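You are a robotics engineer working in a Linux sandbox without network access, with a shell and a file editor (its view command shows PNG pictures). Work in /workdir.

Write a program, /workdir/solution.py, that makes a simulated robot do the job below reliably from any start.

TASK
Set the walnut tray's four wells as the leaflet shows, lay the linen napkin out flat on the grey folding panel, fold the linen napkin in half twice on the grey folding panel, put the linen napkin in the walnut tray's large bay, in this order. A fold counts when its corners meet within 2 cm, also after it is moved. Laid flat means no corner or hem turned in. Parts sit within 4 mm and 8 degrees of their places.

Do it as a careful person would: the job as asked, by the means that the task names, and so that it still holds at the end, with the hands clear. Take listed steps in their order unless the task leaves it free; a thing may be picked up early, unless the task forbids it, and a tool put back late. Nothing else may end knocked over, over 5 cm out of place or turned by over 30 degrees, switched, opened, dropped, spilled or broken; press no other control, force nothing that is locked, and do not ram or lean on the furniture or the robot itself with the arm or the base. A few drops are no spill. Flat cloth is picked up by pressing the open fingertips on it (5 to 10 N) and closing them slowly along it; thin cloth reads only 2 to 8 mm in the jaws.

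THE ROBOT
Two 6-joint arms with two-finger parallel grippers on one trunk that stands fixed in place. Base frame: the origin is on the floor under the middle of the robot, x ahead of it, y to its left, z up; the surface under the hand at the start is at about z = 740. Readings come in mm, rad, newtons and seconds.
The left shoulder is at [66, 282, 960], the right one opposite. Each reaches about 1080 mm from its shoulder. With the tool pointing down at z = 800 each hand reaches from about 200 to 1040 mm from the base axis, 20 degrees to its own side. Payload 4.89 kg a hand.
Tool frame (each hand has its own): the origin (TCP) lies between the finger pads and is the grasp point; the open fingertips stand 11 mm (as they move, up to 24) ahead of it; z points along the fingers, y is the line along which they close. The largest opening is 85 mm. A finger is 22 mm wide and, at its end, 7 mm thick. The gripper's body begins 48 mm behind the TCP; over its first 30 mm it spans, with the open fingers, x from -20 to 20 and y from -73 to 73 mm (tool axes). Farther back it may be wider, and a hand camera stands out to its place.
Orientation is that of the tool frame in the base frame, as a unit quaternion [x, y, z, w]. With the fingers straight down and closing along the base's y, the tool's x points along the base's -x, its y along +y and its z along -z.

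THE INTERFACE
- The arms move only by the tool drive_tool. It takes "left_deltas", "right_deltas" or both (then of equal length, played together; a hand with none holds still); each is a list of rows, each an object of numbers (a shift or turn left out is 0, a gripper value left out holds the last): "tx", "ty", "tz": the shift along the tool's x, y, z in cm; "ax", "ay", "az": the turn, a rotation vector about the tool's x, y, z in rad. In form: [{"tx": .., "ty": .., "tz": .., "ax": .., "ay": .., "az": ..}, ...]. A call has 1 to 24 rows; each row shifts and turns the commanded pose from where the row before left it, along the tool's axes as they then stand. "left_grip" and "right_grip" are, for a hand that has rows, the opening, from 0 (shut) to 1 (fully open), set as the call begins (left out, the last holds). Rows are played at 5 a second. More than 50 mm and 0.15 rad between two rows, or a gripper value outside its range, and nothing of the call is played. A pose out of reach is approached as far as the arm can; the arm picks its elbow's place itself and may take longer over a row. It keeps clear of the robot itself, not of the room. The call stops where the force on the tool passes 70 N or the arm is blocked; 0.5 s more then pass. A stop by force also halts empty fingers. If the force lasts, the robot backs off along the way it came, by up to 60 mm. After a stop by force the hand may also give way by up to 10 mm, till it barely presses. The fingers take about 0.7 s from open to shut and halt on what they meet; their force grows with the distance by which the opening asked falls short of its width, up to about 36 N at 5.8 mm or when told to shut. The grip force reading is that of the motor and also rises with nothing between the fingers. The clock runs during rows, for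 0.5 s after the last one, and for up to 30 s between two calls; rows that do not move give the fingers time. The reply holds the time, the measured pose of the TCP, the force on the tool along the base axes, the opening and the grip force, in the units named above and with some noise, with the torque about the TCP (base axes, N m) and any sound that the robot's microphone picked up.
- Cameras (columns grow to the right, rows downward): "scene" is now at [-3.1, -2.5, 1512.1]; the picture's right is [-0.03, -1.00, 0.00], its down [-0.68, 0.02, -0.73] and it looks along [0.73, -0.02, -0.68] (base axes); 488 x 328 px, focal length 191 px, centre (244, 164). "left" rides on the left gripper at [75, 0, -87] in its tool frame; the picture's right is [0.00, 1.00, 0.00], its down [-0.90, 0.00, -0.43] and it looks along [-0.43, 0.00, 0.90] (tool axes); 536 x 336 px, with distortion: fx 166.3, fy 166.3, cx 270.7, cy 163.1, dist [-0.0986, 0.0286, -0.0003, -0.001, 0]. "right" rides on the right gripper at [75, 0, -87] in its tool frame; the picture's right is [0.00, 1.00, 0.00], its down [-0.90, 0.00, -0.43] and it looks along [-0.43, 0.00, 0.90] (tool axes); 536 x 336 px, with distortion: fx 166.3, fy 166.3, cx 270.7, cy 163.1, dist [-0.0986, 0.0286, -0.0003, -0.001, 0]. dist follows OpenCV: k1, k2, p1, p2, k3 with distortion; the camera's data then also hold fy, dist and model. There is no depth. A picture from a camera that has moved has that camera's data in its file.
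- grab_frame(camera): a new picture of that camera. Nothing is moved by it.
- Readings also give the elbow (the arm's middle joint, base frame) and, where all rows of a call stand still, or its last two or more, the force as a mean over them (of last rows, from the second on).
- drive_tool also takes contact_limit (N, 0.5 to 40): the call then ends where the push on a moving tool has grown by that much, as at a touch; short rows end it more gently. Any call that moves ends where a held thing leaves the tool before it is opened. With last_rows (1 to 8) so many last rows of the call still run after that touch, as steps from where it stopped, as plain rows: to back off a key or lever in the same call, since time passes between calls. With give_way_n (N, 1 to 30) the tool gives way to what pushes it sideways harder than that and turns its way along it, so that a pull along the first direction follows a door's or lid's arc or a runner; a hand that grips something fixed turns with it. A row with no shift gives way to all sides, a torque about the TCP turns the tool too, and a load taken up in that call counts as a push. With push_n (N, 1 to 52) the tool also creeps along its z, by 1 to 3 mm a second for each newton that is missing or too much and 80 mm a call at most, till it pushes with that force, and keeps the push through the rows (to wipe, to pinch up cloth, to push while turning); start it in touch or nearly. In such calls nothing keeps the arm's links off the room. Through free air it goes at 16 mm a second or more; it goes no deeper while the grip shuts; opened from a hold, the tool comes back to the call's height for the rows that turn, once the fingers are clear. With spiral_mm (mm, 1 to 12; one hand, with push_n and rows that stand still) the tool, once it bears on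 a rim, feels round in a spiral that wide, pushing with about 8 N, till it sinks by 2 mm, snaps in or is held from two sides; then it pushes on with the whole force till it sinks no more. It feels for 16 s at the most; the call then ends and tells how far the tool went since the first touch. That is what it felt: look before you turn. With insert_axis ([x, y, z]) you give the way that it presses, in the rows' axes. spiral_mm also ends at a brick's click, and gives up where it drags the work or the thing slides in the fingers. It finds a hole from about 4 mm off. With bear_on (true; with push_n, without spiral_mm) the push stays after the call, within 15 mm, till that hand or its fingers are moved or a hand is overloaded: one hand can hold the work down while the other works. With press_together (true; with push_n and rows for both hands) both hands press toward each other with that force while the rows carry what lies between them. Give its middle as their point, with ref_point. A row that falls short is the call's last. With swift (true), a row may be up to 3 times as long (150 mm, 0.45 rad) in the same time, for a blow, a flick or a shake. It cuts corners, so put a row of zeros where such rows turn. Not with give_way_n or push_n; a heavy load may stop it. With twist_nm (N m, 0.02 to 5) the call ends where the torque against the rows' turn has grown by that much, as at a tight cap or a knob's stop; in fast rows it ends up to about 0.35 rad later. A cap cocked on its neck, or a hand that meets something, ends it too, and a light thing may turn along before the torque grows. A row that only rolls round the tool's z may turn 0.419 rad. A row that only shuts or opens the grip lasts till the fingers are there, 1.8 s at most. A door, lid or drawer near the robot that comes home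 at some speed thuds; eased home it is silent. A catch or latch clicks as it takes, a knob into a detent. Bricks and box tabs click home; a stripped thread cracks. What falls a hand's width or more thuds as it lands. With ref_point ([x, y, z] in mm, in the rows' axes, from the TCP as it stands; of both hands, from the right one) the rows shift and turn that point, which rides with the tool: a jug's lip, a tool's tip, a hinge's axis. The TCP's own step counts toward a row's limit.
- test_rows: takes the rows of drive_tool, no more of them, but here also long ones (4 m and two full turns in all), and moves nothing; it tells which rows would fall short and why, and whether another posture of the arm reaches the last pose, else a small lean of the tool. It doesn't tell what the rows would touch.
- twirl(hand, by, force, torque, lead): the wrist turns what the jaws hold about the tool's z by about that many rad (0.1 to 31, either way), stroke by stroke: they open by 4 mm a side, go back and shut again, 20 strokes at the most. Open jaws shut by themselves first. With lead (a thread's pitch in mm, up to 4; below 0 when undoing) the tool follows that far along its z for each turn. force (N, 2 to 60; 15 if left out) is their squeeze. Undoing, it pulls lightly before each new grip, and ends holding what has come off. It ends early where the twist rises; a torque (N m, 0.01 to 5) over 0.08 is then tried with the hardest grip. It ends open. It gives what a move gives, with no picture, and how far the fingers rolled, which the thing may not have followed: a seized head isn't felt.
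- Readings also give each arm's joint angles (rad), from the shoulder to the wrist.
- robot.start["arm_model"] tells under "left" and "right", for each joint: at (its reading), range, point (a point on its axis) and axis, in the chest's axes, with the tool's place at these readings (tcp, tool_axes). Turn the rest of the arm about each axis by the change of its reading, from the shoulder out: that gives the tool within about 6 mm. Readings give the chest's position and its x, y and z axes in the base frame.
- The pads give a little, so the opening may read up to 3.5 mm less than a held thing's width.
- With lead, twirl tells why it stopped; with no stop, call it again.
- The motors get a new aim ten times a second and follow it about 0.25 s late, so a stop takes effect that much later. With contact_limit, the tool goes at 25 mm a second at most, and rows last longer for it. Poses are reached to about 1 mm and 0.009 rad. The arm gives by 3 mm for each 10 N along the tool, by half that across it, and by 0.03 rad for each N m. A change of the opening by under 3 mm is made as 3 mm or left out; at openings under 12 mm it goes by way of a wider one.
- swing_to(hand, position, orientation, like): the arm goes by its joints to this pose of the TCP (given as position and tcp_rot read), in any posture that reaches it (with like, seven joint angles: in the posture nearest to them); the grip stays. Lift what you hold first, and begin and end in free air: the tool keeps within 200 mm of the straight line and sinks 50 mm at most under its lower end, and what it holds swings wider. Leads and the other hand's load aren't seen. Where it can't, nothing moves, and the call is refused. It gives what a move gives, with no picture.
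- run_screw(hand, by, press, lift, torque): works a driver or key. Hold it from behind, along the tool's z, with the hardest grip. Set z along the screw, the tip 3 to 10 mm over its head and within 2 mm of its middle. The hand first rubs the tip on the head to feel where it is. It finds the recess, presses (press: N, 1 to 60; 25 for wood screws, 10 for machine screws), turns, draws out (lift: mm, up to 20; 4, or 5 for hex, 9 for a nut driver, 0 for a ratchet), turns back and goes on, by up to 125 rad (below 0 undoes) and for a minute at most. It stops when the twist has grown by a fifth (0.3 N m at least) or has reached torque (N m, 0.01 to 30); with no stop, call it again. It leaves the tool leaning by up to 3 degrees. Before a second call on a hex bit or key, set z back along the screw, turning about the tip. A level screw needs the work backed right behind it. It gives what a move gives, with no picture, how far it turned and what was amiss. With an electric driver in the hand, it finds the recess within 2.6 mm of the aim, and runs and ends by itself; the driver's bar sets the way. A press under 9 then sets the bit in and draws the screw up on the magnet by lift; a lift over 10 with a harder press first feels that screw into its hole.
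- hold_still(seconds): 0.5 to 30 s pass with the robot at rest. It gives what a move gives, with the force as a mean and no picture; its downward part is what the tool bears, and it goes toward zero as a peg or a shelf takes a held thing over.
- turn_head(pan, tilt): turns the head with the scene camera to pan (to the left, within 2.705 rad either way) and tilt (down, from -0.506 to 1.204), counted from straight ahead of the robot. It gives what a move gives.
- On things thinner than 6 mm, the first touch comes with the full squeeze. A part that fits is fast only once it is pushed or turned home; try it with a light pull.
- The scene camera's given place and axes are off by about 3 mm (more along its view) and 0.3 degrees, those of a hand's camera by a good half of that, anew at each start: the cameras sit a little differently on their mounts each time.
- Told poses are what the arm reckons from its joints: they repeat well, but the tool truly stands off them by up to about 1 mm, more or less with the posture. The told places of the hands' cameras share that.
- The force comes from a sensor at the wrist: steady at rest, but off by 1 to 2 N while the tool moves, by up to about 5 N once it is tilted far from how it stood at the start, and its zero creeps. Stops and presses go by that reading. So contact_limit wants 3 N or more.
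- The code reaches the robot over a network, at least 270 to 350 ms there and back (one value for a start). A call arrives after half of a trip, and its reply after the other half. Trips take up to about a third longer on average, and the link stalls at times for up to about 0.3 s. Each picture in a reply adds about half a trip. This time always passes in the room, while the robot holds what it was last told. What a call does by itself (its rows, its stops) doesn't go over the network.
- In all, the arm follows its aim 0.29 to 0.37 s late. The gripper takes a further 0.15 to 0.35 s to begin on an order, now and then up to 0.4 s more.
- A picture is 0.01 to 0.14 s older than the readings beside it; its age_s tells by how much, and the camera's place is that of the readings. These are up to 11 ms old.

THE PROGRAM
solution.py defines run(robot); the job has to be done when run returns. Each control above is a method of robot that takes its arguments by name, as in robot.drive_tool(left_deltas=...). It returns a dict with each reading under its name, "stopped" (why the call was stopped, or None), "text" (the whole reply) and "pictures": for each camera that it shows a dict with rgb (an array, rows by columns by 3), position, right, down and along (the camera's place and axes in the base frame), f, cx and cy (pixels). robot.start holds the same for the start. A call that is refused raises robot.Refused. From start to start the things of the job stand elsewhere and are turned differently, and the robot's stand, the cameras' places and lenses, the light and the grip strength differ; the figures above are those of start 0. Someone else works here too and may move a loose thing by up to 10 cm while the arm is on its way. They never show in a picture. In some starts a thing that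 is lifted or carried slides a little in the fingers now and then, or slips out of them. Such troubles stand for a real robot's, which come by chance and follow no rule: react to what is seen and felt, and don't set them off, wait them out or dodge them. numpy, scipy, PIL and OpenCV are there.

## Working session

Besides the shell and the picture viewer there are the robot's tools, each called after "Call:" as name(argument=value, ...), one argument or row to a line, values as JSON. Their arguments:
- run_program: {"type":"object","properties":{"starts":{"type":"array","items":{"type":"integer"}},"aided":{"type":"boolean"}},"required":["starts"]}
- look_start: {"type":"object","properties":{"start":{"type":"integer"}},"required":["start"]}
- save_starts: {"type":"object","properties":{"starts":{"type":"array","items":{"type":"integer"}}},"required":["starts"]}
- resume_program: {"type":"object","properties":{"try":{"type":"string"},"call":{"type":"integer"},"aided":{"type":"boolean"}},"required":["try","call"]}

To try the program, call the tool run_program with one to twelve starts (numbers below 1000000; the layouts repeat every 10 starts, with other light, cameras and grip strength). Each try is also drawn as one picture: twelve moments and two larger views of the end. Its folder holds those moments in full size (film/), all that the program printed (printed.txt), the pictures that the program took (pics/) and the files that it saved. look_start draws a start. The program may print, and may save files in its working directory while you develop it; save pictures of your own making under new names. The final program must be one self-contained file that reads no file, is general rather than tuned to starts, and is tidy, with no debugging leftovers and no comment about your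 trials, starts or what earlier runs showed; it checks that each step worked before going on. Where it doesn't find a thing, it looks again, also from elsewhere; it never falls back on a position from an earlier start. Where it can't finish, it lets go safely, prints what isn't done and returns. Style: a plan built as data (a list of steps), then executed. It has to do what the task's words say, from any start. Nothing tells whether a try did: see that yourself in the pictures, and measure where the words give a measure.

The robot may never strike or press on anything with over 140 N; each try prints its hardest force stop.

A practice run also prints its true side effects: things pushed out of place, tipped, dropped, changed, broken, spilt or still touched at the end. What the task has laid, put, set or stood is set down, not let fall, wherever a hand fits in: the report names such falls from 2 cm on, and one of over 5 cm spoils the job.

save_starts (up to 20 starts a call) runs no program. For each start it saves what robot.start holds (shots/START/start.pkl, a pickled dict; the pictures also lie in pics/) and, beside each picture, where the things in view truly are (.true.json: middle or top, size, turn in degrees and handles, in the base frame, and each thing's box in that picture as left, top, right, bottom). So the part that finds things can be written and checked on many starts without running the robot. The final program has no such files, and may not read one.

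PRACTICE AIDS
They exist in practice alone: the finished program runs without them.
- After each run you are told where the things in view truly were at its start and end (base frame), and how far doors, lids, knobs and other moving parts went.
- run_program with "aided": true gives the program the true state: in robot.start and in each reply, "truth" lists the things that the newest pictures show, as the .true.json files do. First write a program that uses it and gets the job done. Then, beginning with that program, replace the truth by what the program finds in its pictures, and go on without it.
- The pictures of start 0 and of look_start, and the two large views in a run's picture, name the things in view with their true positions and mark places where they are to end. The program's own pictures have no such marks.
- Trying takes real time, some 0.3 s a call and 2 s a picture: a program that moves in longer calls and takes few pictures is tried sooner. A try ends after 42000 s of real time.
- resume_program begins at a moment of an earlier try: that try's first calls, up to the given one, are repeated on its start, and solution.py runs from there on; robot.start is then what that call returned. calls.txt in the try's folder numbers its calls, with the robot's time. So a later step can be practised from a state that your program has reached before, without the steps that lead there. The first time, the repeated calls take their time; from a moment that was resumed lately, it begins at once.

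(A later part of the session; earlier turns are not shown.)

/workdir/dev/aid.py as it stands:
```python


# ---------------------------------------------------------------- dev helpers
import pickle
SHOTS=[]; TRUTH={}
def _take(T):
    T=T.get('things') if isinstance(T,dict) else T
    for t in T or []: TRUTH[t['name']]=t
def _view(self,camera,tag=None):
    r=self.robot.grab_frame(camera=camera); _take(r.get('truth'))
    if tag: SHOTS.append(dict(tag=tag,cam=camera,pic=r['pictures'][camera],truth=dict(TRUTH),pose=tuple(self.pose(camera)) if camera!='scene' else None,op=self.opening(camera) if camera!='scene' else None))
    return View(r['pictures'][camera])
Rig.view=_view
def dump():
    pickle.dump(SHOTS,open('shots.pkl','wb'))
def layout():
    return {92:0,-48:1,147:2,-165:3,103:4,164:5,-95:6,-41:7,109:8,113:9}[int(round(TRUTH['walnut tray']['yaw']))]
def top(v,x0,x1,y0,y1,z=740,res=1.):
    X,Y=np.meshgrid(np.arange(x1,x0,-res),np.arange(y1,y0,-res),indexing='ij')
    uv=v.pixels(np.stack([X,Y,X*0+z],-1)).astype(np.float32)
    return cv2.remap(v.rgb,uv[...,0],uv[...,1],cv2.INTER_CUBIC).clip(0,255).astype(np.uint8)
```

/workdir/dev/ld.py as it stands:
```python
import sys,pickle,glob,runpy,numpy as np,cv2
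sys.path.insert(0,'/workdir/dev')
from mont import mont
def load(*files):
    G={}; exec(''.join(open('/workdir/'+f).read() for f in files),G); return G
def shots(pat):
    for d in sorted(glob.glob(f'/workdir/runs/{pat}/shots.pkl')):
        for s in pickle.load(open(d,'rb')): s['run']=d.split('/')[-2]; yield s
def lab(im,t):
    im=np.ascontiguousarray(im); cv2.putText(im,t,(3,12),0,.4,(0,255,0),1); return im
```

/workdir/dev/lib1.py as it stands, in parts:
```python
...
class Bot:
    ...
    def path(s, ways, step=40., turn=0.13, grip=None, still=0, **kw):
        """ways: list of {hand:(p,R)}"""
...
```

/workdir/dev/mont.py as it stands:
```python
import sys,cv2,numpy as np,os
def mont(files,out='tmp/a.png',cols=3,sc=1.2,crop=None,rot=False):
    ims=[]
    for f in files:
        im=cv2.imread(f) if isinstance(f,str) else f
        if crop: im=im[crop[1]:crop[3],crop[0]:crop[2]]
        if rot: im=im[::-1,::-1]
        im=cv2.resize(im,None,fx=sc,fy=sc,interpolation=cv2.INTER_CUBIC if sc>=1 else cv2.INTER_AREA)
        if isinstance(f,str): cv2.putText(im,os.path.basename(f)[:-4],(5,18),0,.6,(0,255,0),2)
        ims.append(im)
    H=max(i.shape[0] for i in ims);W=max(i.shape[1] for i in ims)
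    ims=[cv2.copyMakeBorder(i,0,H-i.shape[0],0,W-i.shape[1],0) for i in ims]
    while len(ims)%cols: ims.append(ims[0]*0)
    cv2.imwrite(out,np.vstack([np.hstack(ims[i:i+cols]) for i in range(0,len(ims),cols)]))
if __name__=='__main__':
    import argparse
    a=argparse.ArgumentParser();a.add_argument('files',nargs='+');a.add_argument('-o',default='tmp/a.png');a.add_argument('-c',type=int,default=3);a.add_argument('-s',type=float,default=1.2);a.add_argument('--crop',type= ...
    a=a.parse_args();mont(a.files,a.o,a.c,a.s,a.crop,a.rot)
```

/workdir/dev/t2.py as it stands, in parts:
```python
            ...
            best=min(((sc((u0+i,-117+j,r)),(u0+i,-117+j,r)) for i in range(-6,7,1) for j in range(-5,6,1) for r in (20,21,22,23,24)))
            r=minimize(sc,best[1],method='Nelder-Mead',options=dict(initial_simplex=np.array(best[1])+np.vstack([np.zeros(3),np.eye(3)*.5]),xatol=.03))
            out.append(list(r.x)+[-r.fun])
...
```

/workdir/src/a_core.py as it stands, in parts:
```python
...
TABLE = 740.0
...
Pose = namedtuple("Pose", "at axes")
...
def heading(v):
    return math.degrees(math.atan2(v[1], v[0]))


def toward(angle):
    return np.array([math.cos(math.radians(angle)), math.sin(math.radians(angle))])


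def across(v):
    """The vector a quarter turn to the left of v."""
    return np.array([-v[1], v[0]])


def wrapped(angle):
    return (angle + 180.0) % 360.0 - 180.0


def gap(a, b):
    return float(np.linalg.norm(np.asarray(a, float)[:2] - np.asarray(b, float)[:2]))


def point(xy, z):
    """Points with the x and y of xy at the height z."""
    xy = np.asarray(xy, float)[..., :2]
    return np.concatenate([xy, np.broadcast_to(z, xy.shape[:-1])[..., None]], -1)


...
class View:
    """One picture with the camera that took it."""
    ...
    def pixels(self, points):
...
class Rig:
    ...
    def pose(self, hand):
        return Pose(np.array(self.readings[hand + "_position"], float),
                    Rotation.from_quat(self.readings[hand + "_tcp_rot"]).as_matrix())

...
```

View /workdir/tmp/a.png

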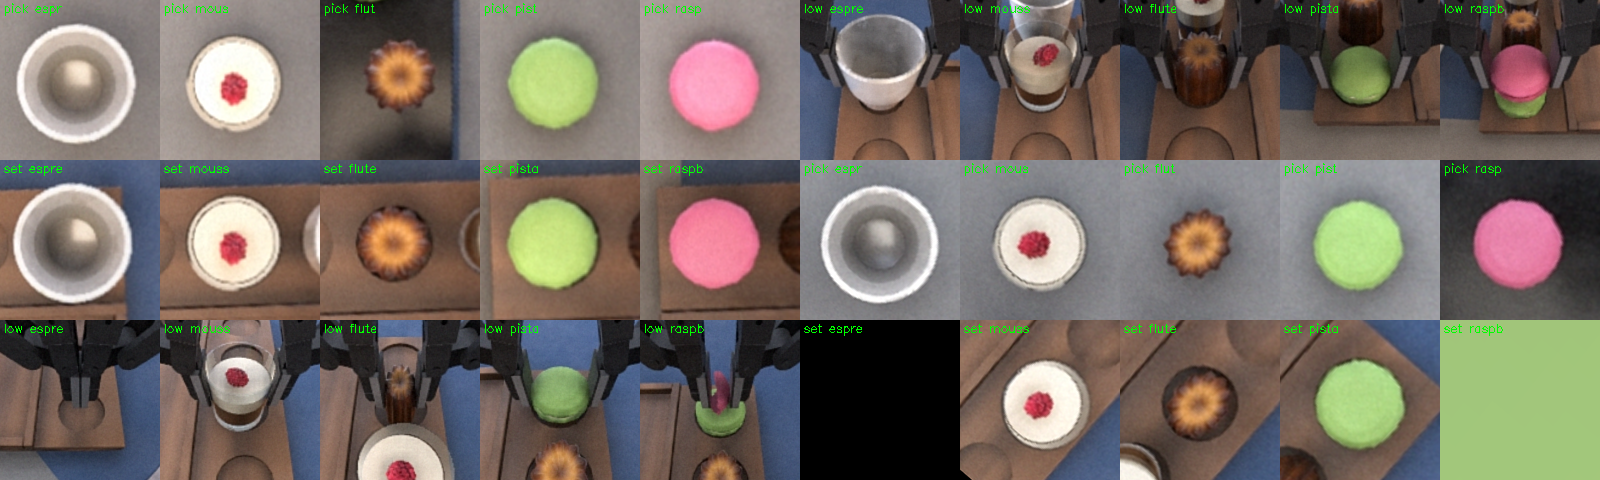

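```bash
cd /workdir && cat > dev/t3.py <<'E'
import sys; sys.path.insert(0,'dev')
from ld import *
globals().update(load('src/a_core.py','dev/aid.py'))
from collections import defaultdict
D=defaultdict(list)
def col(v,P):
    uv=v.pixels(P).astype(np.float32)[None]; return np.median(cv2.remap(v.rgb,uv[...,0],uv[...,1],cv2.INTER_LINEAR)[0],0)
ring=lambda c,r,z: point(np.array(c[:2])+r*np.stack([np.cos(np.arange(20)*.314),np.sin(np.arange(20)*.314)],1),z)
for s in range(20,30):
    S=pickle.load(open(f'runs/010_start{s}/survey.pkl','rb')); T={}
    for d in S.values(): T.update({t['name']:t for t in d['truth']})
    py=T['grey folding panel']['top'][1]
    for tag in ('L0','L3','R0','s0'):
        v=View(S[tag]['pic']); pan=col(v,ring((760,py+130),30,740))
        def add(n,c): D[n].append([np.log(c[0]/c[1]),np.log(c[2]/c[1]),c.mean(),np.log(c[0]/c[1]*pan[1]/pan[0]),np.log(c[2]/c[1]*pan[1]/pan[2]),c.mean()/pan.mean()])
        add('panel',pan); add('table',col(v,ring((595,py-100),8,740)))
        if tag in('R0','s0'): add('tray',col(v,ring(T['walnut tray']['centre'],50,747)))
        add('napkin',col(v,ring(T['linen napkin']['centre'],30,750)))
        if tag[0]=='L':
            add('slate',col(v,ring(T['slate platter']['centre'],50,745)))
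            for n,k,r,dz in (('espresso tumbler','rim',26.5,0),('espresso tumbler','in',10,0),('mousse glass','cream',15,-12),('fluted cake','top',8,0),('fluted cake','side',17,-10),('pistachio macaron','',10,0),('raspberry macaron','',10,0)):
                add(n[:4]+k,col(v,ring(T[n]['centre'],r,T[n]['foot_top_z'][1]+dz)))
np.set_printoptions(suppress=True,linewidth=200)
for n,x in D.items(): x=np.array(x); print(n.ljust(10),' | '.join(f'{a:.2f}..{b:.2f}' for a,b in zip(x.min(0),x.max(0))))
E
python3 dev/t3.py
```

```text
panel      -0.07..0.03 | -0.03..0.06 | 105.24..179.06 | 0.00..0.00 | -0.00..0.00 | 1.00..1.00
table      nan..nan | nan..nan | 0.00..129.64 | nan..nan | nan..nan | 0.00..0.77
napkin     -0.04..0.37 | -0.92..0.09 | 35.20..164.23 | 0.01..0.38 | -0.94..0.04 | 0.22..0.93
slate      -0.11..0.16 | -0.07..0.11 | 35.77..75.26 | -0.04..0.14 | -0.05..0.06 | 0.29..0.53
esprrim    -0.07..0.02 | -0.03..0.12 | 145.37..225.63 | -0.02..0.02 | -0.02..0.08 | 0.90..1.64
esprin     -0.07..0.06 | -0.06..0.03 | 78.44..140.18 | -0.00..0.04 | -0.07..-0.01 | 0.61..0.92
mouscream  nan..nan | nan..nan | 0.00..254.54 | nan..nan | nan..nan | 0.00..1.80
fluttop    0.25..0.38 | -0.56..-0.32 | 104.75..184.04 | 0.27..0.39 | -0.54..-0.33 | 0.85..1.08
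flutside   0.10..0.53 | -0.24..0.14 | 52.50..97.37 | 0.14..0.55 | -0.27..0.12 | 0.36..0.78
pist       -0.29..-0.16 | -0.59..-0.45 | 129.73..211.83 | -0.23..-0.18 | -0.58..-0.47 | 1.09..1.28
rasp       0.40..0.65 | 0.22..0.33 | 154.21..215.49 | 0.38..0.69 | 0.20..0.28 | 1.16..1.51
tray       0.19..0.29 | -0.22..-0.08 | 76.62..136.91 | 0.21..0.29 | -0.24..-0.10 | 0.64..0.79/workdir/dev/t3.py:15: RuntimeWarning: invalid value encountered in scalar divide
  def add(n,c): D[n].append([np.log(c[0]/c[1]),np.log(c[2]/c[1]),c.mean(),np.log(c[0]/c[1]*pan[1]/pan[0]),np.log(c[2]/c[1]*pan[1]/pan[2]),c.mean()/pan.mean()])
```

```bash
cd /workdir && cat > src/b_see.py <<'E'


# ---------------------------------------------------------------- seeing

class Colours:
    """Sampled colours as brightness and as log ratios of red and of blue to green."""

    def __init__(self, rgb):
        red, green, blue = np.moveaxis(np.maximum(np.nan_to_num(rgb), 0.0) + 4.0, -1, 0)
        self.seen = np.isfinite(rgb[..., 0])
        self.light = (red + green + blue) / 3.0
        self.red, self.blue = np.log(red / green), np.log(blue / green)
        self.warmth = self.red - self.blue
        self.neutral = self.seen & (abs(self.red) < 0.17) & (abs(self.blue) < 0.2)
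        self.table = (self.red < -0.15) & (self.blue > 0.15)
        self.wood = (self.red > 0.12) & (self.blue < 0.03) & (self.blue > -0.45)
        self.orange = (self.red > 0.12) & (self.blue < -0.3)
        self.green = (self.red < -0.07) & (self.blue < -0.28)
        self.pink = (self.red > 0.28) & (self.blue > 0.08)


def sample(view, points):
    """The picture's colours at points of the room, NaN outside the picture."""
    pixels = view.pixels(points).astype(np.float32)
    grid = pixels.reshape(-1, pixels.shape[-2], 2)
    rgb = cv2.remap(view.rgb, grid[..., 0], grid[..., 1], cv2.INTER_LINEAR,
                    borderMode=cv2.BORDER_CONSTANT, borderValue=(np.nan,) * 3)
    return rgb.reshape(*pixels.shape[:-1], 3)


class Chart(Colours):
    """A picture redrawn as seen from straight above, true to scale at the height z."""

    def __init__(self, view, low, high, z, cell):
        self.low, self.cell = np.array(low, float), cell
        self.xy = np.stack(np.meshgrid(np.arange(low[0], high[0], cell), np.arange(low[1], high[1], cell),
                                       indexing="ij"), -1)
        super().__init__(sample(view, point(self.xy, z)))

    def ring_mean(self, values, inner, outer):
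        """The mean of values over a ring round every cell."""
        half = int(outer / self.cell) + 1
        radius = np.hypot(*np.mgrid[-half:half + 1, -half:half + 1]) * self.cell
        ring = ((radius >= inner) & (radius <= outer)).astype(np.float32)
        return cv2.filter2D(values.astype(np.float32), -1, ring / ring.sum(), borderType=cv2.BORDER_CONSTANT)

    def largest(self, mask, speck):
        """The largest patch of a mask with its holes filled, ignoring whatever is narrower than speck."""
        size = max(int(speck / self.cell), 1)
        labels, count = ndimage.label(ndimage.binary_opening(mask, np.ones((size, size))))
        if not count:
            return np.zeros_like(mask)
        return ndimage.binary_fill_holes(labels == 1 + np.argmax(np.bincount(labels.ravel())[1:]))

    def area(self, mask):
        return mask.sum() * self.cell ** 2


WORKTOP = (520.0, -860.0), (1060.0, 600.0)


def circle(centre, radii, count=48):
    angles = np.linspace(0.0, 2 * math.pi, count, endpoint=False)
    return np.asarray(centre)[:2] + np.multiply.outer(radii, np.stack([np.cos(angles), np.sin(angles)], -1))


def best_near(cost, start, steps):
    """The minimum of cost near start, for first steps of the given sizes."""
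    start = np.asarray(start, float)
    simplex = np.vstack([start, start + np.diag(steps)])
    return optimize.minimize(cost, start, method="Nelder-Mead",
                             options={"initial_simplex": simplex, "xatol": 0.03, "fatol": 1e-4}).x


def tumbler_likeness(chart):
    rim = chart.ring_mean(chart.light, 24.5, 28.5) + 1.0
    darker = np.maximum(chart.ring_mean(chart.light, 15, 22), chart.ring_mean(chart.light, 31, 36))
    plain = np.clip(5.0 * chart.ring_mean(chart.neutral, 0, 27) - 3.5, 0.0, 1.0)
    return np.clip(5.0 * (rim - darker) / rim, 0.0, 1.5) * plain


def mousse_likeness(chart):
    berry = np.minimum(chart.ring_mean(chart.red > 0.35, 0, 11) / 0.2, 1.0)
    cream = chart.neutral & (chart.light > 0.75 * ndimage.maximum_filter(chart.light, int(50 / chart.cell)))
    rim = np.clip(chart.ring_mean(cream, 13, 19) - 0.6 * chart.ring_mean(cream, 24, 30), 0.0, 1.0)
    return 1.3 * berry * rim


def cake_likeness(chart):
    top = chart.ring_mean(chart.light, 3, 11) + 1.0
    crust = np.clip(4.0 * (top - chart.ring_mean(chart.light, 15, 19)) / top, 0.0, 1.0)
    return crust * (chart.ring_mean(chart.orange, 0, 11) - 2.0 * chart.ring_mean(chart.orange, 24, 32))


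def macaron_likeness(colour):
    def likeness(chart):
        shell = getattr(chart, colour)
        return chart.ring_mean(shell, 0, 21) - 0.5 * chart.ring_mean(shell, 24, 30)
    return likeness


# width: as gripped; tips: their height over its foot; face: the height, and rings: the radii, of what shows its middle
Dessert = namedtuple("Dessert", "name width height squeeze tips face rings likeness")
TUMBLER = Dessert("espresso tumbler", 56.0, 56.0, 6.0, 24.0, 56.0, (20.0, 30.0), tumbler_likeness)
MOUSSE = Dessert("mousse glass", 46.0, 52.0, 6.0, 18.0, 41.0, (15.0, 24.0), mousse_likeness)
CAKE = Dessert("fluted cake", 40.0, 41.0, 4.0, 10.0, 38.0, (4.0, 19.0), cake_likeness)
PISTACHIO = Dessert("pistachio macaron", 44.0, 23.0, 3.5, 7.0, 18.0, (18.0, 24.0), macaron_likeness("green"))
RASPBERRY = Dessert("raspberry macaron", 44.0, 23.0, 3.5, 6.0, 18.0, (18.0, 24.0), macaron_likeness("pink"))
DESSERTS = TUMBLER, MOUSSE, CAKE, PISTACHIO, RASPBERRY


def spot(view, dessert, foot=TABLE + 2.5, near=None, within=150.0):
    """Where a dessert stands upright in the picture, or None."""
    box = WORKTOP if near is None else (near[:2] - within - 40.0, near[:2] + within + 40.0)
    chart = Chart(view, *box, foot + dessert.face, 2.0 if near is None else 1.5)
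    likeness = dessert.likeness(chart) * (chart.ring_mean(chart.seen, 0, 24) > 0.9)
    if near is not None:
        likeness = likeness * (np.linalg.norm(chart.xy - near[:2], axis=-1) < within)
    best = np.unravel_index(np.argmax(likeness), likeness.shape)
    return chart.xy[best] if likeness[best] > 0.45 else None


def middle(view, dessert, guess, foot):
    """The point near guess round which the dessert, seen from above, looks alike on all sides."""
    radii = np.arange(*dessert.rings, 0.7)

    def unevenness(xy):
        rgb = np.nan_to_num(sample(view, point(circle(xy, radii), foot + dessert.face)))
        return np.abs(rgb - np.median(rgb, axis=1, keepdims=True)).mean()
    start = min((guess + np.array(step) for step in itertools.product((-2.0, 0.0, 2.0), repeat=2)), key=unevenness)
    return best_near(unevenness, start, (1.0, 1.0))


def slate_share(view, xy, radius):
    """How much of the ground round a point is the dark slate."""
    ground = Colours(sample(view, point(circle(xy, radius), TABLE + 2.5)))
    return np.mean(ground.neutral & (ground.light < 0.55 * np.percentile(view.rgb, 97)))


class Tray(namedtuple("Tray", "x y turn")):
    """The tray's place. In its own axes the wells run along +u, left to right, and the bay lies toward +v."""

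    HALF = np.array([128.0, 154.0])
    BAY_FROM, BAY_MIDDLE = -80.0, (0.0, 38.0)
    FLOOR, BOARD, RIM = TABLE + 7.0, TABLE + 11.0, TABLE + 17.0
    WELLS = np.array([[-93.5, -117.5], [-29.0, -117.5], [32.5, -117.5], [93.5, -117.5]])
    WELL_RADII = 21.7, 22.7, 22.9, 24.2

    def place(self, uv):
        u = toward(self.turn)
        return np.array(self[:2]) + np.asarray(uv, float) @ np.array([u, across(u)])

    def local(self, xy):
        u = toward(self.turn)
        return (np.asarray(xy, float)[..., :2] - self[:2]) @ np.array([u, across(u)]).T

    def corners(self):
        return self.place(self.HALF * np.array([[-1, -1], [1, -1], [1, 1], [-1, 1]]))

    def outline_fit(self, view, width=1.5):
        """How well the tray's outline parts wood from ground in the picture."""
        share = np.linspace(-0.95, 0.95, 50)
        normals = np.repeat([[1.0, 0.0], [-1.0, 0.0], [0.0, 1.0], [0.0, -1.0]], len(share), axis=0)
        edge = (normals + np.tile(share, 4)[:, None] * abs(normals[:, ::-1])) * self.HALF
        wall_shows = np.sum((self.local(view.origin) - edge) * normals, -1) > 0.0
        z = np.where(wall_shows, TABLE, np.where(edge[:, 1] > self.BAY_FROM, self.RIM, self.BOARD))
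        inner, outer = (Colours(sample(view, point(self.place(edge + side * normals), z))) for side in (-width, width))
        step = np.clip(inner.warmth, -0.1, 0.4) - np.clip(outer.warmth, -0.1, 0.4)
        return np.mean(step * inner.seen * outer.seen)

    def wells_fit(self, view, wells=range(4), width=0.8):
        """How well the rims of these wells show in the picture."""
        total = 0.0
        for well in wells:
            radii = self.WELL_RADII[well] + np.array([-width, width])
            rim = Colours(sample(view, point(circle(self.place(self.WELLS[well]), radii), self.BOARD)))
            step = np.clip(np.log(rim.light[1] / rim.light[0]), -0.08, 0.15)
            total += np.mean(step * rim.seen.all(axis=0) * (rim.warmth.min(axis=0) > 0.15))
        return total / 4.0

    def fitted(self, view, wells=()):
        """This place adjusted to the picture, by the outline and the given empty wells."""
        tray = self
        for width in (8.0, 3.0):
            tray = Tray(*best_near(lambda p: -Tray(*p).outline_fit(view, width), tray, (width, width, width / 3)))
        return Tray(*best_near(lambda p: -Tray(*p).outline_fit(view) - 2.0 * Tray(*p).wells_fit(view, wells),
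                               tray, (1.0, 1.0, 0.4)))


def find_tray(view, like=None):
    """The tray's place in a picture that shows it whole, or None. With like, the turn nearest to that one."""
    chart = Chart(view, *WORKTOP, Tray.BOARD, 3.0)
    wood = chart.largest(chart.wood, 18.0)
    if not 0.6 < chart.area(wood) / (4 * Tray.HALF.prod()) < 1.3:
        return None
    centre, _, turn = cv2.minAreaRect(chart.xy[wood].astype(np.float32))
    trays = [Tray(*centre, wrapped(turn + quarter)) for quarter in (0, 90, 180, 270)]
    if like is not None:
        return min(trays, key=lambda tray: abs(wrapped(tray.turn - like.turn))).fitted(view)
    return max((tray.fitted(view) for tray in trays),
               key=lambda tray: tray.outline_fit(view, 3.0) + 4.0 * tray.wells_fit(view, width=2.0))


PANEL_SIZE = 420.0


def find_panel(views):
    """The near right and far left corners of the grey panel, or None."""
    votes = 0.0
    for view in views:
        chart = Chart(view, WORKTOP[0], (1160.0, WORKTOP[1][1]), TABLE, 2.0)
        grey = chart.largest(chart.neutral & (chart.light > 1.15 * np.median(chart.light[chart.table]))
                             & (chart.xy[..., 0] > chart.xy[chart.largest(chart.table, 10.0)][:, 0].min() + 20.0), 40.0)
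        votes = votes + grey - chart.table.astype(np.float32)
    size = int(PANEL_SIZE / chart.cell)
    score = cv2.matchTemplate(votes.astype(np.float32), np.ones((size, size), np.float32), cv2.TM_CCORR)
    best = np.unravel_index(np.argmax(score), score.shape)
    return (chart.xy[best], chart.xy[best] + PANEL_SIZE) if score[best] > 0.4 * size * size else None
E
cat > dev/t4.py <<'E'
import sys,time; sys.path.insert(0,'dev')
from ld import *
globals().update(load('src/a_core.py','src/b_see.py','dev/aid.py'))
np.set_printoptions(suppress=True,linewidth=200,precision=1)
for s in range(20,30):
    S=pickle.load(open(f'runs/010_start{s}/survey.pkl','rb')); T={}
    for d in S.values(): T.update({t['name']:t for t in d['truth']})
    V={k:View(S[k]['pic']) for k in S}; t=T['walnut tray']; o=[]
    t0=time.time()
    for k in ('R0','s0'):
        f=find_tray(V[k]); o.append(f and np.array([f.x-t['centre'][0],f.y-t['centre'][1],wrapped(f.turn-t['yaw'])]))
    t1=time.time()
    p=find_panel([V['L0'],V['R0']]); o.append(p and p[0]+210-T['grey folding panel']['top'][:2])
    print(s,*o,round(t1-t0,1),end=' ')
    for k in ('L0','L3'):
        print([None if (x:=spot(V[k],d)) is None else round(gap(x,T[d.name]['centre'])) for d in DESSERTS],end=' ')
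    print()
for d in DESSERTS:
    E=[]
    for s in shots('015_*'):
        if s['tag'] in('pick '+d.name,'set '+d.name):
            t=s['truth'][d.name]; v=View(s['pic']); c=np.array(t['centre'][:2])
            if gap(v.origin,c)>30: continue
            foot=max(740,t['foot_top_z'][0]); x=spot(v,d,foot,near=v.origin)
            if x is None: print('miss',s['run'],s['tag']); continue
            m=middle(v,d,x,foot); E.append(f"{gap(x,c):.0f}/{gap(m,c):.1f}{'t' if t['tilt'] else ''}:{slate_share(v,m,d.width/2+9):.1f}{'s' if foot==745 else ''}")
    print(d.name[:4],*E)
E
python3 dev/t4.py
```

```text
20 [-3.4 -0.1 -0.2] [ 8.6  0.3 -0.3] [-2.  2.] 0.4 [4, 3, 4, 8, 6] [5, 3, 2, 8, 9] 
21 [-0.9  1.2  0.1] [11.7  1.1  0.7] [0. 2.] 0.5 [5, 3, 5, 8, 4] [7, 6, 4, 8, 6] 
22 [-4.6 -1.6 -0.2] [13.6 -0.1  0.4] [-4.  0.] 0.4 [4, 4, 2, 6, 4] [4, 4, 1, 4, 7] 
23 [-1.6  2.8  0.3] [12.9  6.6  0.5] [-2.  2.] 0.5 [2, 4, 5, 6, 5] [2, None, 9, 6, 9] 
24 [ 0.2 -0.3 -0.5] [12.1 -1.9  0.2] [0. 4.] 0.4 [4, 1, 7, 3, 2] [3, 1, 223, 3, 4] 
25 [-1.6 -0.3  0.1] [14.7  4.2  0.1] [0. 4.] 0.5 [2, 9, 5, 5, 3] [4, None, 5, 10, 2] 
26 [1.5 1.4 0.2] [9.5 5.3 0.7] [ 2. -2.] 0.4 [3, 3, 3, 8, 1] [4, 3, 3, 2, 3] 
27 [-3.1 -1.9  0.1] [11.5  0.3  0.3] [0. 0.] 0.5 [5, 2, 4, 4, 9] [7, 4, 103, 6, 8] 
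28 [-0.1 -0.5 -0.7] [12.9 -2.2 -0.5] [0. 2.] 0.5 [1, 8, 4, 3, 3] [1, 7, 4, 4, 3] 
29 [-3.2 -0.1 -0.2] [ 7.3  0.4 -0.1] [-2.  2.] 0.5 [7, 4, 4, 2, 2] [8, 4, 3, 2, 2] 
espr 2/1.6:0.0s 3/2.9:0.0 4/4.2:0.0 1/1.0:0.0 2/2.0:0.0 2/2.2:0.0 2/1.4:0.0s 2/1.7:0.0 4/2.4:0.0 3/1.8:0.0 3/2.9t:0.0 1/1.0:0.0 1/1.0:0.0
mous 0/1.8:0.5s 4/3.2:0.2 4/3.6:0.0 2/1.1t:0.2 3/2.4:0.1 1/1.8:0.0 3/1.7:0.0 1/0.8:0.3 2/1.3t:0.4 2/1.7:0.0 4/2.1t:0.1 4/2.5:0.2 2/1.5:0.1 2/1.2:0.0
miss 015_start33 pick fluted cake
flut 1/2.7:1.0s 4/3.8:0.0 3/2.2:0.7s 4/3.0:0.1 2/2.6:0.7s 3/2.0t:0.2 3/1.8:0.0 4/1.8:0.0 8/4.9t:0.3 1/0.8:0.0 4/0.9:0.0
pist 3/2.0:0.5s 3/4.0:0.0 4/5.1:0.0 3/2.4:0.5s 2/2.2:0.6s 2/2.0t:0.4 2/2.3:0.0 2/1.6:0.1 3/3.9:0.6s 1/0.8:0.0 1/1.4:0.0
rasp 2/1.5:0.0 3/4.1:0.0 4/3.8:0.0 3/2.8:0.7s 1/2.0:0.0 1/2.3:1.0s 2/1.6:0.5s
```

```bash
cd /workdir && python3 - <<'E'
s=open('src/b_see.py').read()
s=s.replace("""    crust = np.clip(4.0 * (top - chart.ring_mean(chart.light, 15, 19)) / top, 0.0, 1.0)
""","""    crust = np.clip(4.0 * (top - chart.ring_mean(chart.light, 15, 19)) / top, 0.0, 1.0)
    crust *= np.clip(2.0 * chart.ring_mean((chart.red > 0.15) & ~chart.orange, 12, 18) / 0.6, 0.0, 1.0)
""")
a=s.index('def slate_share'); b=s.index('class Tray(')
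s=s[:a]+'''def slate_share(view, xy, dessert, panel):
    """How much of the ground round a dessert, seen from above, is the slate."""
    above = view.origin[2] - TABLE
    ring = circle(xy, dessert.width / 2 * above / (above - dessert.height) + 5.0)
    ground = Colours(sample(view, point(ring, TABLE + 2.5)))
    return np.mean(~ground.table & (ring[:, 1] > panel[1][1] + 4.0) & (ring[:, 0] > panel[0][0] - 30.0))


'''+s[b:]
s+='''

def mount_error(shots, tray):
    """How far the hand's camera sits off its told place (tool axes), from (picture, pose) shots of the empty tray."""
    def misfit(p):
        views = [View(picture, pose.axes @ p[3:]) for picture, pose in shots]
        return -sum(Tray(*p[:3]).outline_fit(view) + 2.0 * Tray(*p[:3]).wells_fit(view) for view in views)
    singles = [tray.fitted(View(picture), range(4)) for picture, _ in shots]
    wells = np.concatenate([single.place(Tray.WELLS.mean(axis=0)) for single in singles])
    terms = np.vstack([np.hstack([np.eye(2), -pose.axes[:2, :2]]) for _, pose in shots])
    solved = np.linalg.lstsq(terms, wells, rcond=None)[0]
    turned = Tray(0.0, 0.0, singles[0].turn)
    found = [*(solved[:2] - turned.place(Tray.WELLS.mean(axis=0))), turned.turn, *solved[2:], 0.0]
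    for _ in range(2):
        found = best_near(misfit, found, (0.7, 0.7, 0.3, 0.7, 0.7, 1.0))
    return found[3:]
'''
open('src/b_see.py','w').write(s)
E
cat > dev/t4.py <<'E'
import sys,time; sys.path.insert(0,'dev')
from ld import *
globals().update(load('src/a_core.py','src/b_see.py','dev/aid.py'))
np.set_printoptions(suppress=True,linewidth=200,precision=1)
for run in (30,31,33,37,39):
    S=list(shots(f'015_start{run}')); t=S[1]['truth']['walnut tray']
    tray=find_tray(View(S[1]['pic'])); panel=find_panel([View(S[0]['pic']),View(S[1]['pic'])])
    W=[(s['pic'],Pose(*s['pose'])) for s in S if s['tag']=='wells']
    e=mount_error(W,tray); print(run,'mount',e,[round(heading(-p.axes[:,0])) for _,p in W],[None if (x:=spot(View(S[0]['pic']),d)) is None else round(gap(x,S[0]['truth'][d.name]['centre'])) for d in DESSERTS])
    for d in DESSERTS:
        E=[]
        for s in S:
            if s['tag'] in('pick '+d.name,'set '+d.name):
                t=s['truth'][d.name]; R=s['pose'][1]; v=View(s['pic'],R@e*(s['cam']=='right')); c=np.array(t['centre'][:2])
                if gap(v.origin,c)>30: continue
                foot=max(740,t['foot_top_z'][0]); x=spot(v,d,foot,near=v.origin)
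                if x is None: E.append('miss'); continue
                m=middle(v,d,x,foot); o=s['cam'][0]+s['tag'][0]+str(R[:2,:2].T@(m-c))+('t' if t['tilt'] else '')
                if s['tag'][0]=='p': o+=f"{slate_share(v,m,d,panel):.1f}{'s' if foot==745 else ''}"
                else:
                    tr=tray.fitted(v,range(min(DESSERTS.index(d)+1,4),4)); o+=f"/{gap(m,tr.place(Tray.WELLS[min(3,DESSERTS.index(d))])):.1f}"
                E.append(o)
        print('  ',d.name[:4],*E)
E
python3 dev/t4.py
```

```text
30 mount [-3.7  0.9  0.6] [-80, 80] [1, 1, 6, 5, 7]
   espr lp[-0.9  1.3]0.6s rp[-1.4 -0.8]0.0 rs[ 0.3 -0.2]/1.2
   mous lp[-1.   1.5]0.7s rp[-0.7 -0.2]0.0 rs[-0.2  0. ]/0.8
   flut rp[-1.   1.4]0.9s rs[-0.2 -0.4]/0.4
   pist lp[-0.4  2. ]0.8s rp[ 0.2 -0.2]0.0 rs[ 1.  -0.8]/1.5
   rasp lp[-1.1  1. ]0.8 rp[-0.3 -1.3]0.0 rs[-0.2 -0.7]/0.8
31 mount [-1.4  1.9 -4.6] [-80, 80] [8, 2, 1, 1, 0]
   espr lp[-0.5 -0.8]0.0 rp[-0.3  0.1]0.0 rs[-0.1  0. ]/0.8
   mous lp[0.9 0.6]t0.2 rs[0.5 0.5]/0.8
   flut rp[-0.7 -0.2]0.7s rs[ 0.3 -0.7]/0.7
   pist rp[-0.  -0.3]0.9s
   rasp rp[0.6 0.1]1.0s
33 mount [-1.1  1.7 -4.6] [-80, 80] [2, 1, 9, 4, 5]
   espr rp[0.  0.7]0.4s rs[0.2 0.8]/1.4
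   mous lp[-1.6  0.7]0.0 rp[0.1 0.5]0.0 rs[-0.5  2.2]/1.2
   flut lp[-2.2  1.3]0.7s miss
   pist lp[-2.   0.8]0.6s
   rasp lp[-1.8  0.9]0.0
37 mount [-1.8  0.9 -1.5] [-80, 80] [8, 3, 5, 2, 4]
   espr lp[2.3 0.8]0.0 rp[-0.1 -0. ]0.0
   mous lp[ 1.1 -0.8]t0.3 rp[-0.3  0.1]0.0 rs[-1.5 -1.2]t/0.5
   flut lp[ 0.2 -2. ]t0.4 rp[-0.   0.7]0.0 rs[-0.   0.3]/0.3
   pist lp[1.9 0.6]t0.4 rp[0.4 0.4]0.0 rs[-0.5  0. ]/1.4
   rasp rp[0.3 0.1]1.0s
39 mount [-1.1  1.4 -1.3] [-100, 100] [0, 4, 5, 5, 4]
   espr lp[0.4 2.9]t0.9 rp[-0.2  1.2]0.0 rs[-0.5  0.7]/0.7
   mous lp[ 1.9 -1.7]0.9 rp[-0.3  0.1]0.0 rs[-0.2  0.6]/0.5
   flut lp[ 3.2 -3.7]t0.6 rp[-0.7  0.8]0.0 rs[-0.6  0.7]/0.5
   pist lp[ 2.6 -2.9]1.0s rp[-0.6  0.8]0.0 rs[0.  0.5]/1.2
   rasp rp[0.2 0.4]0.9s
```

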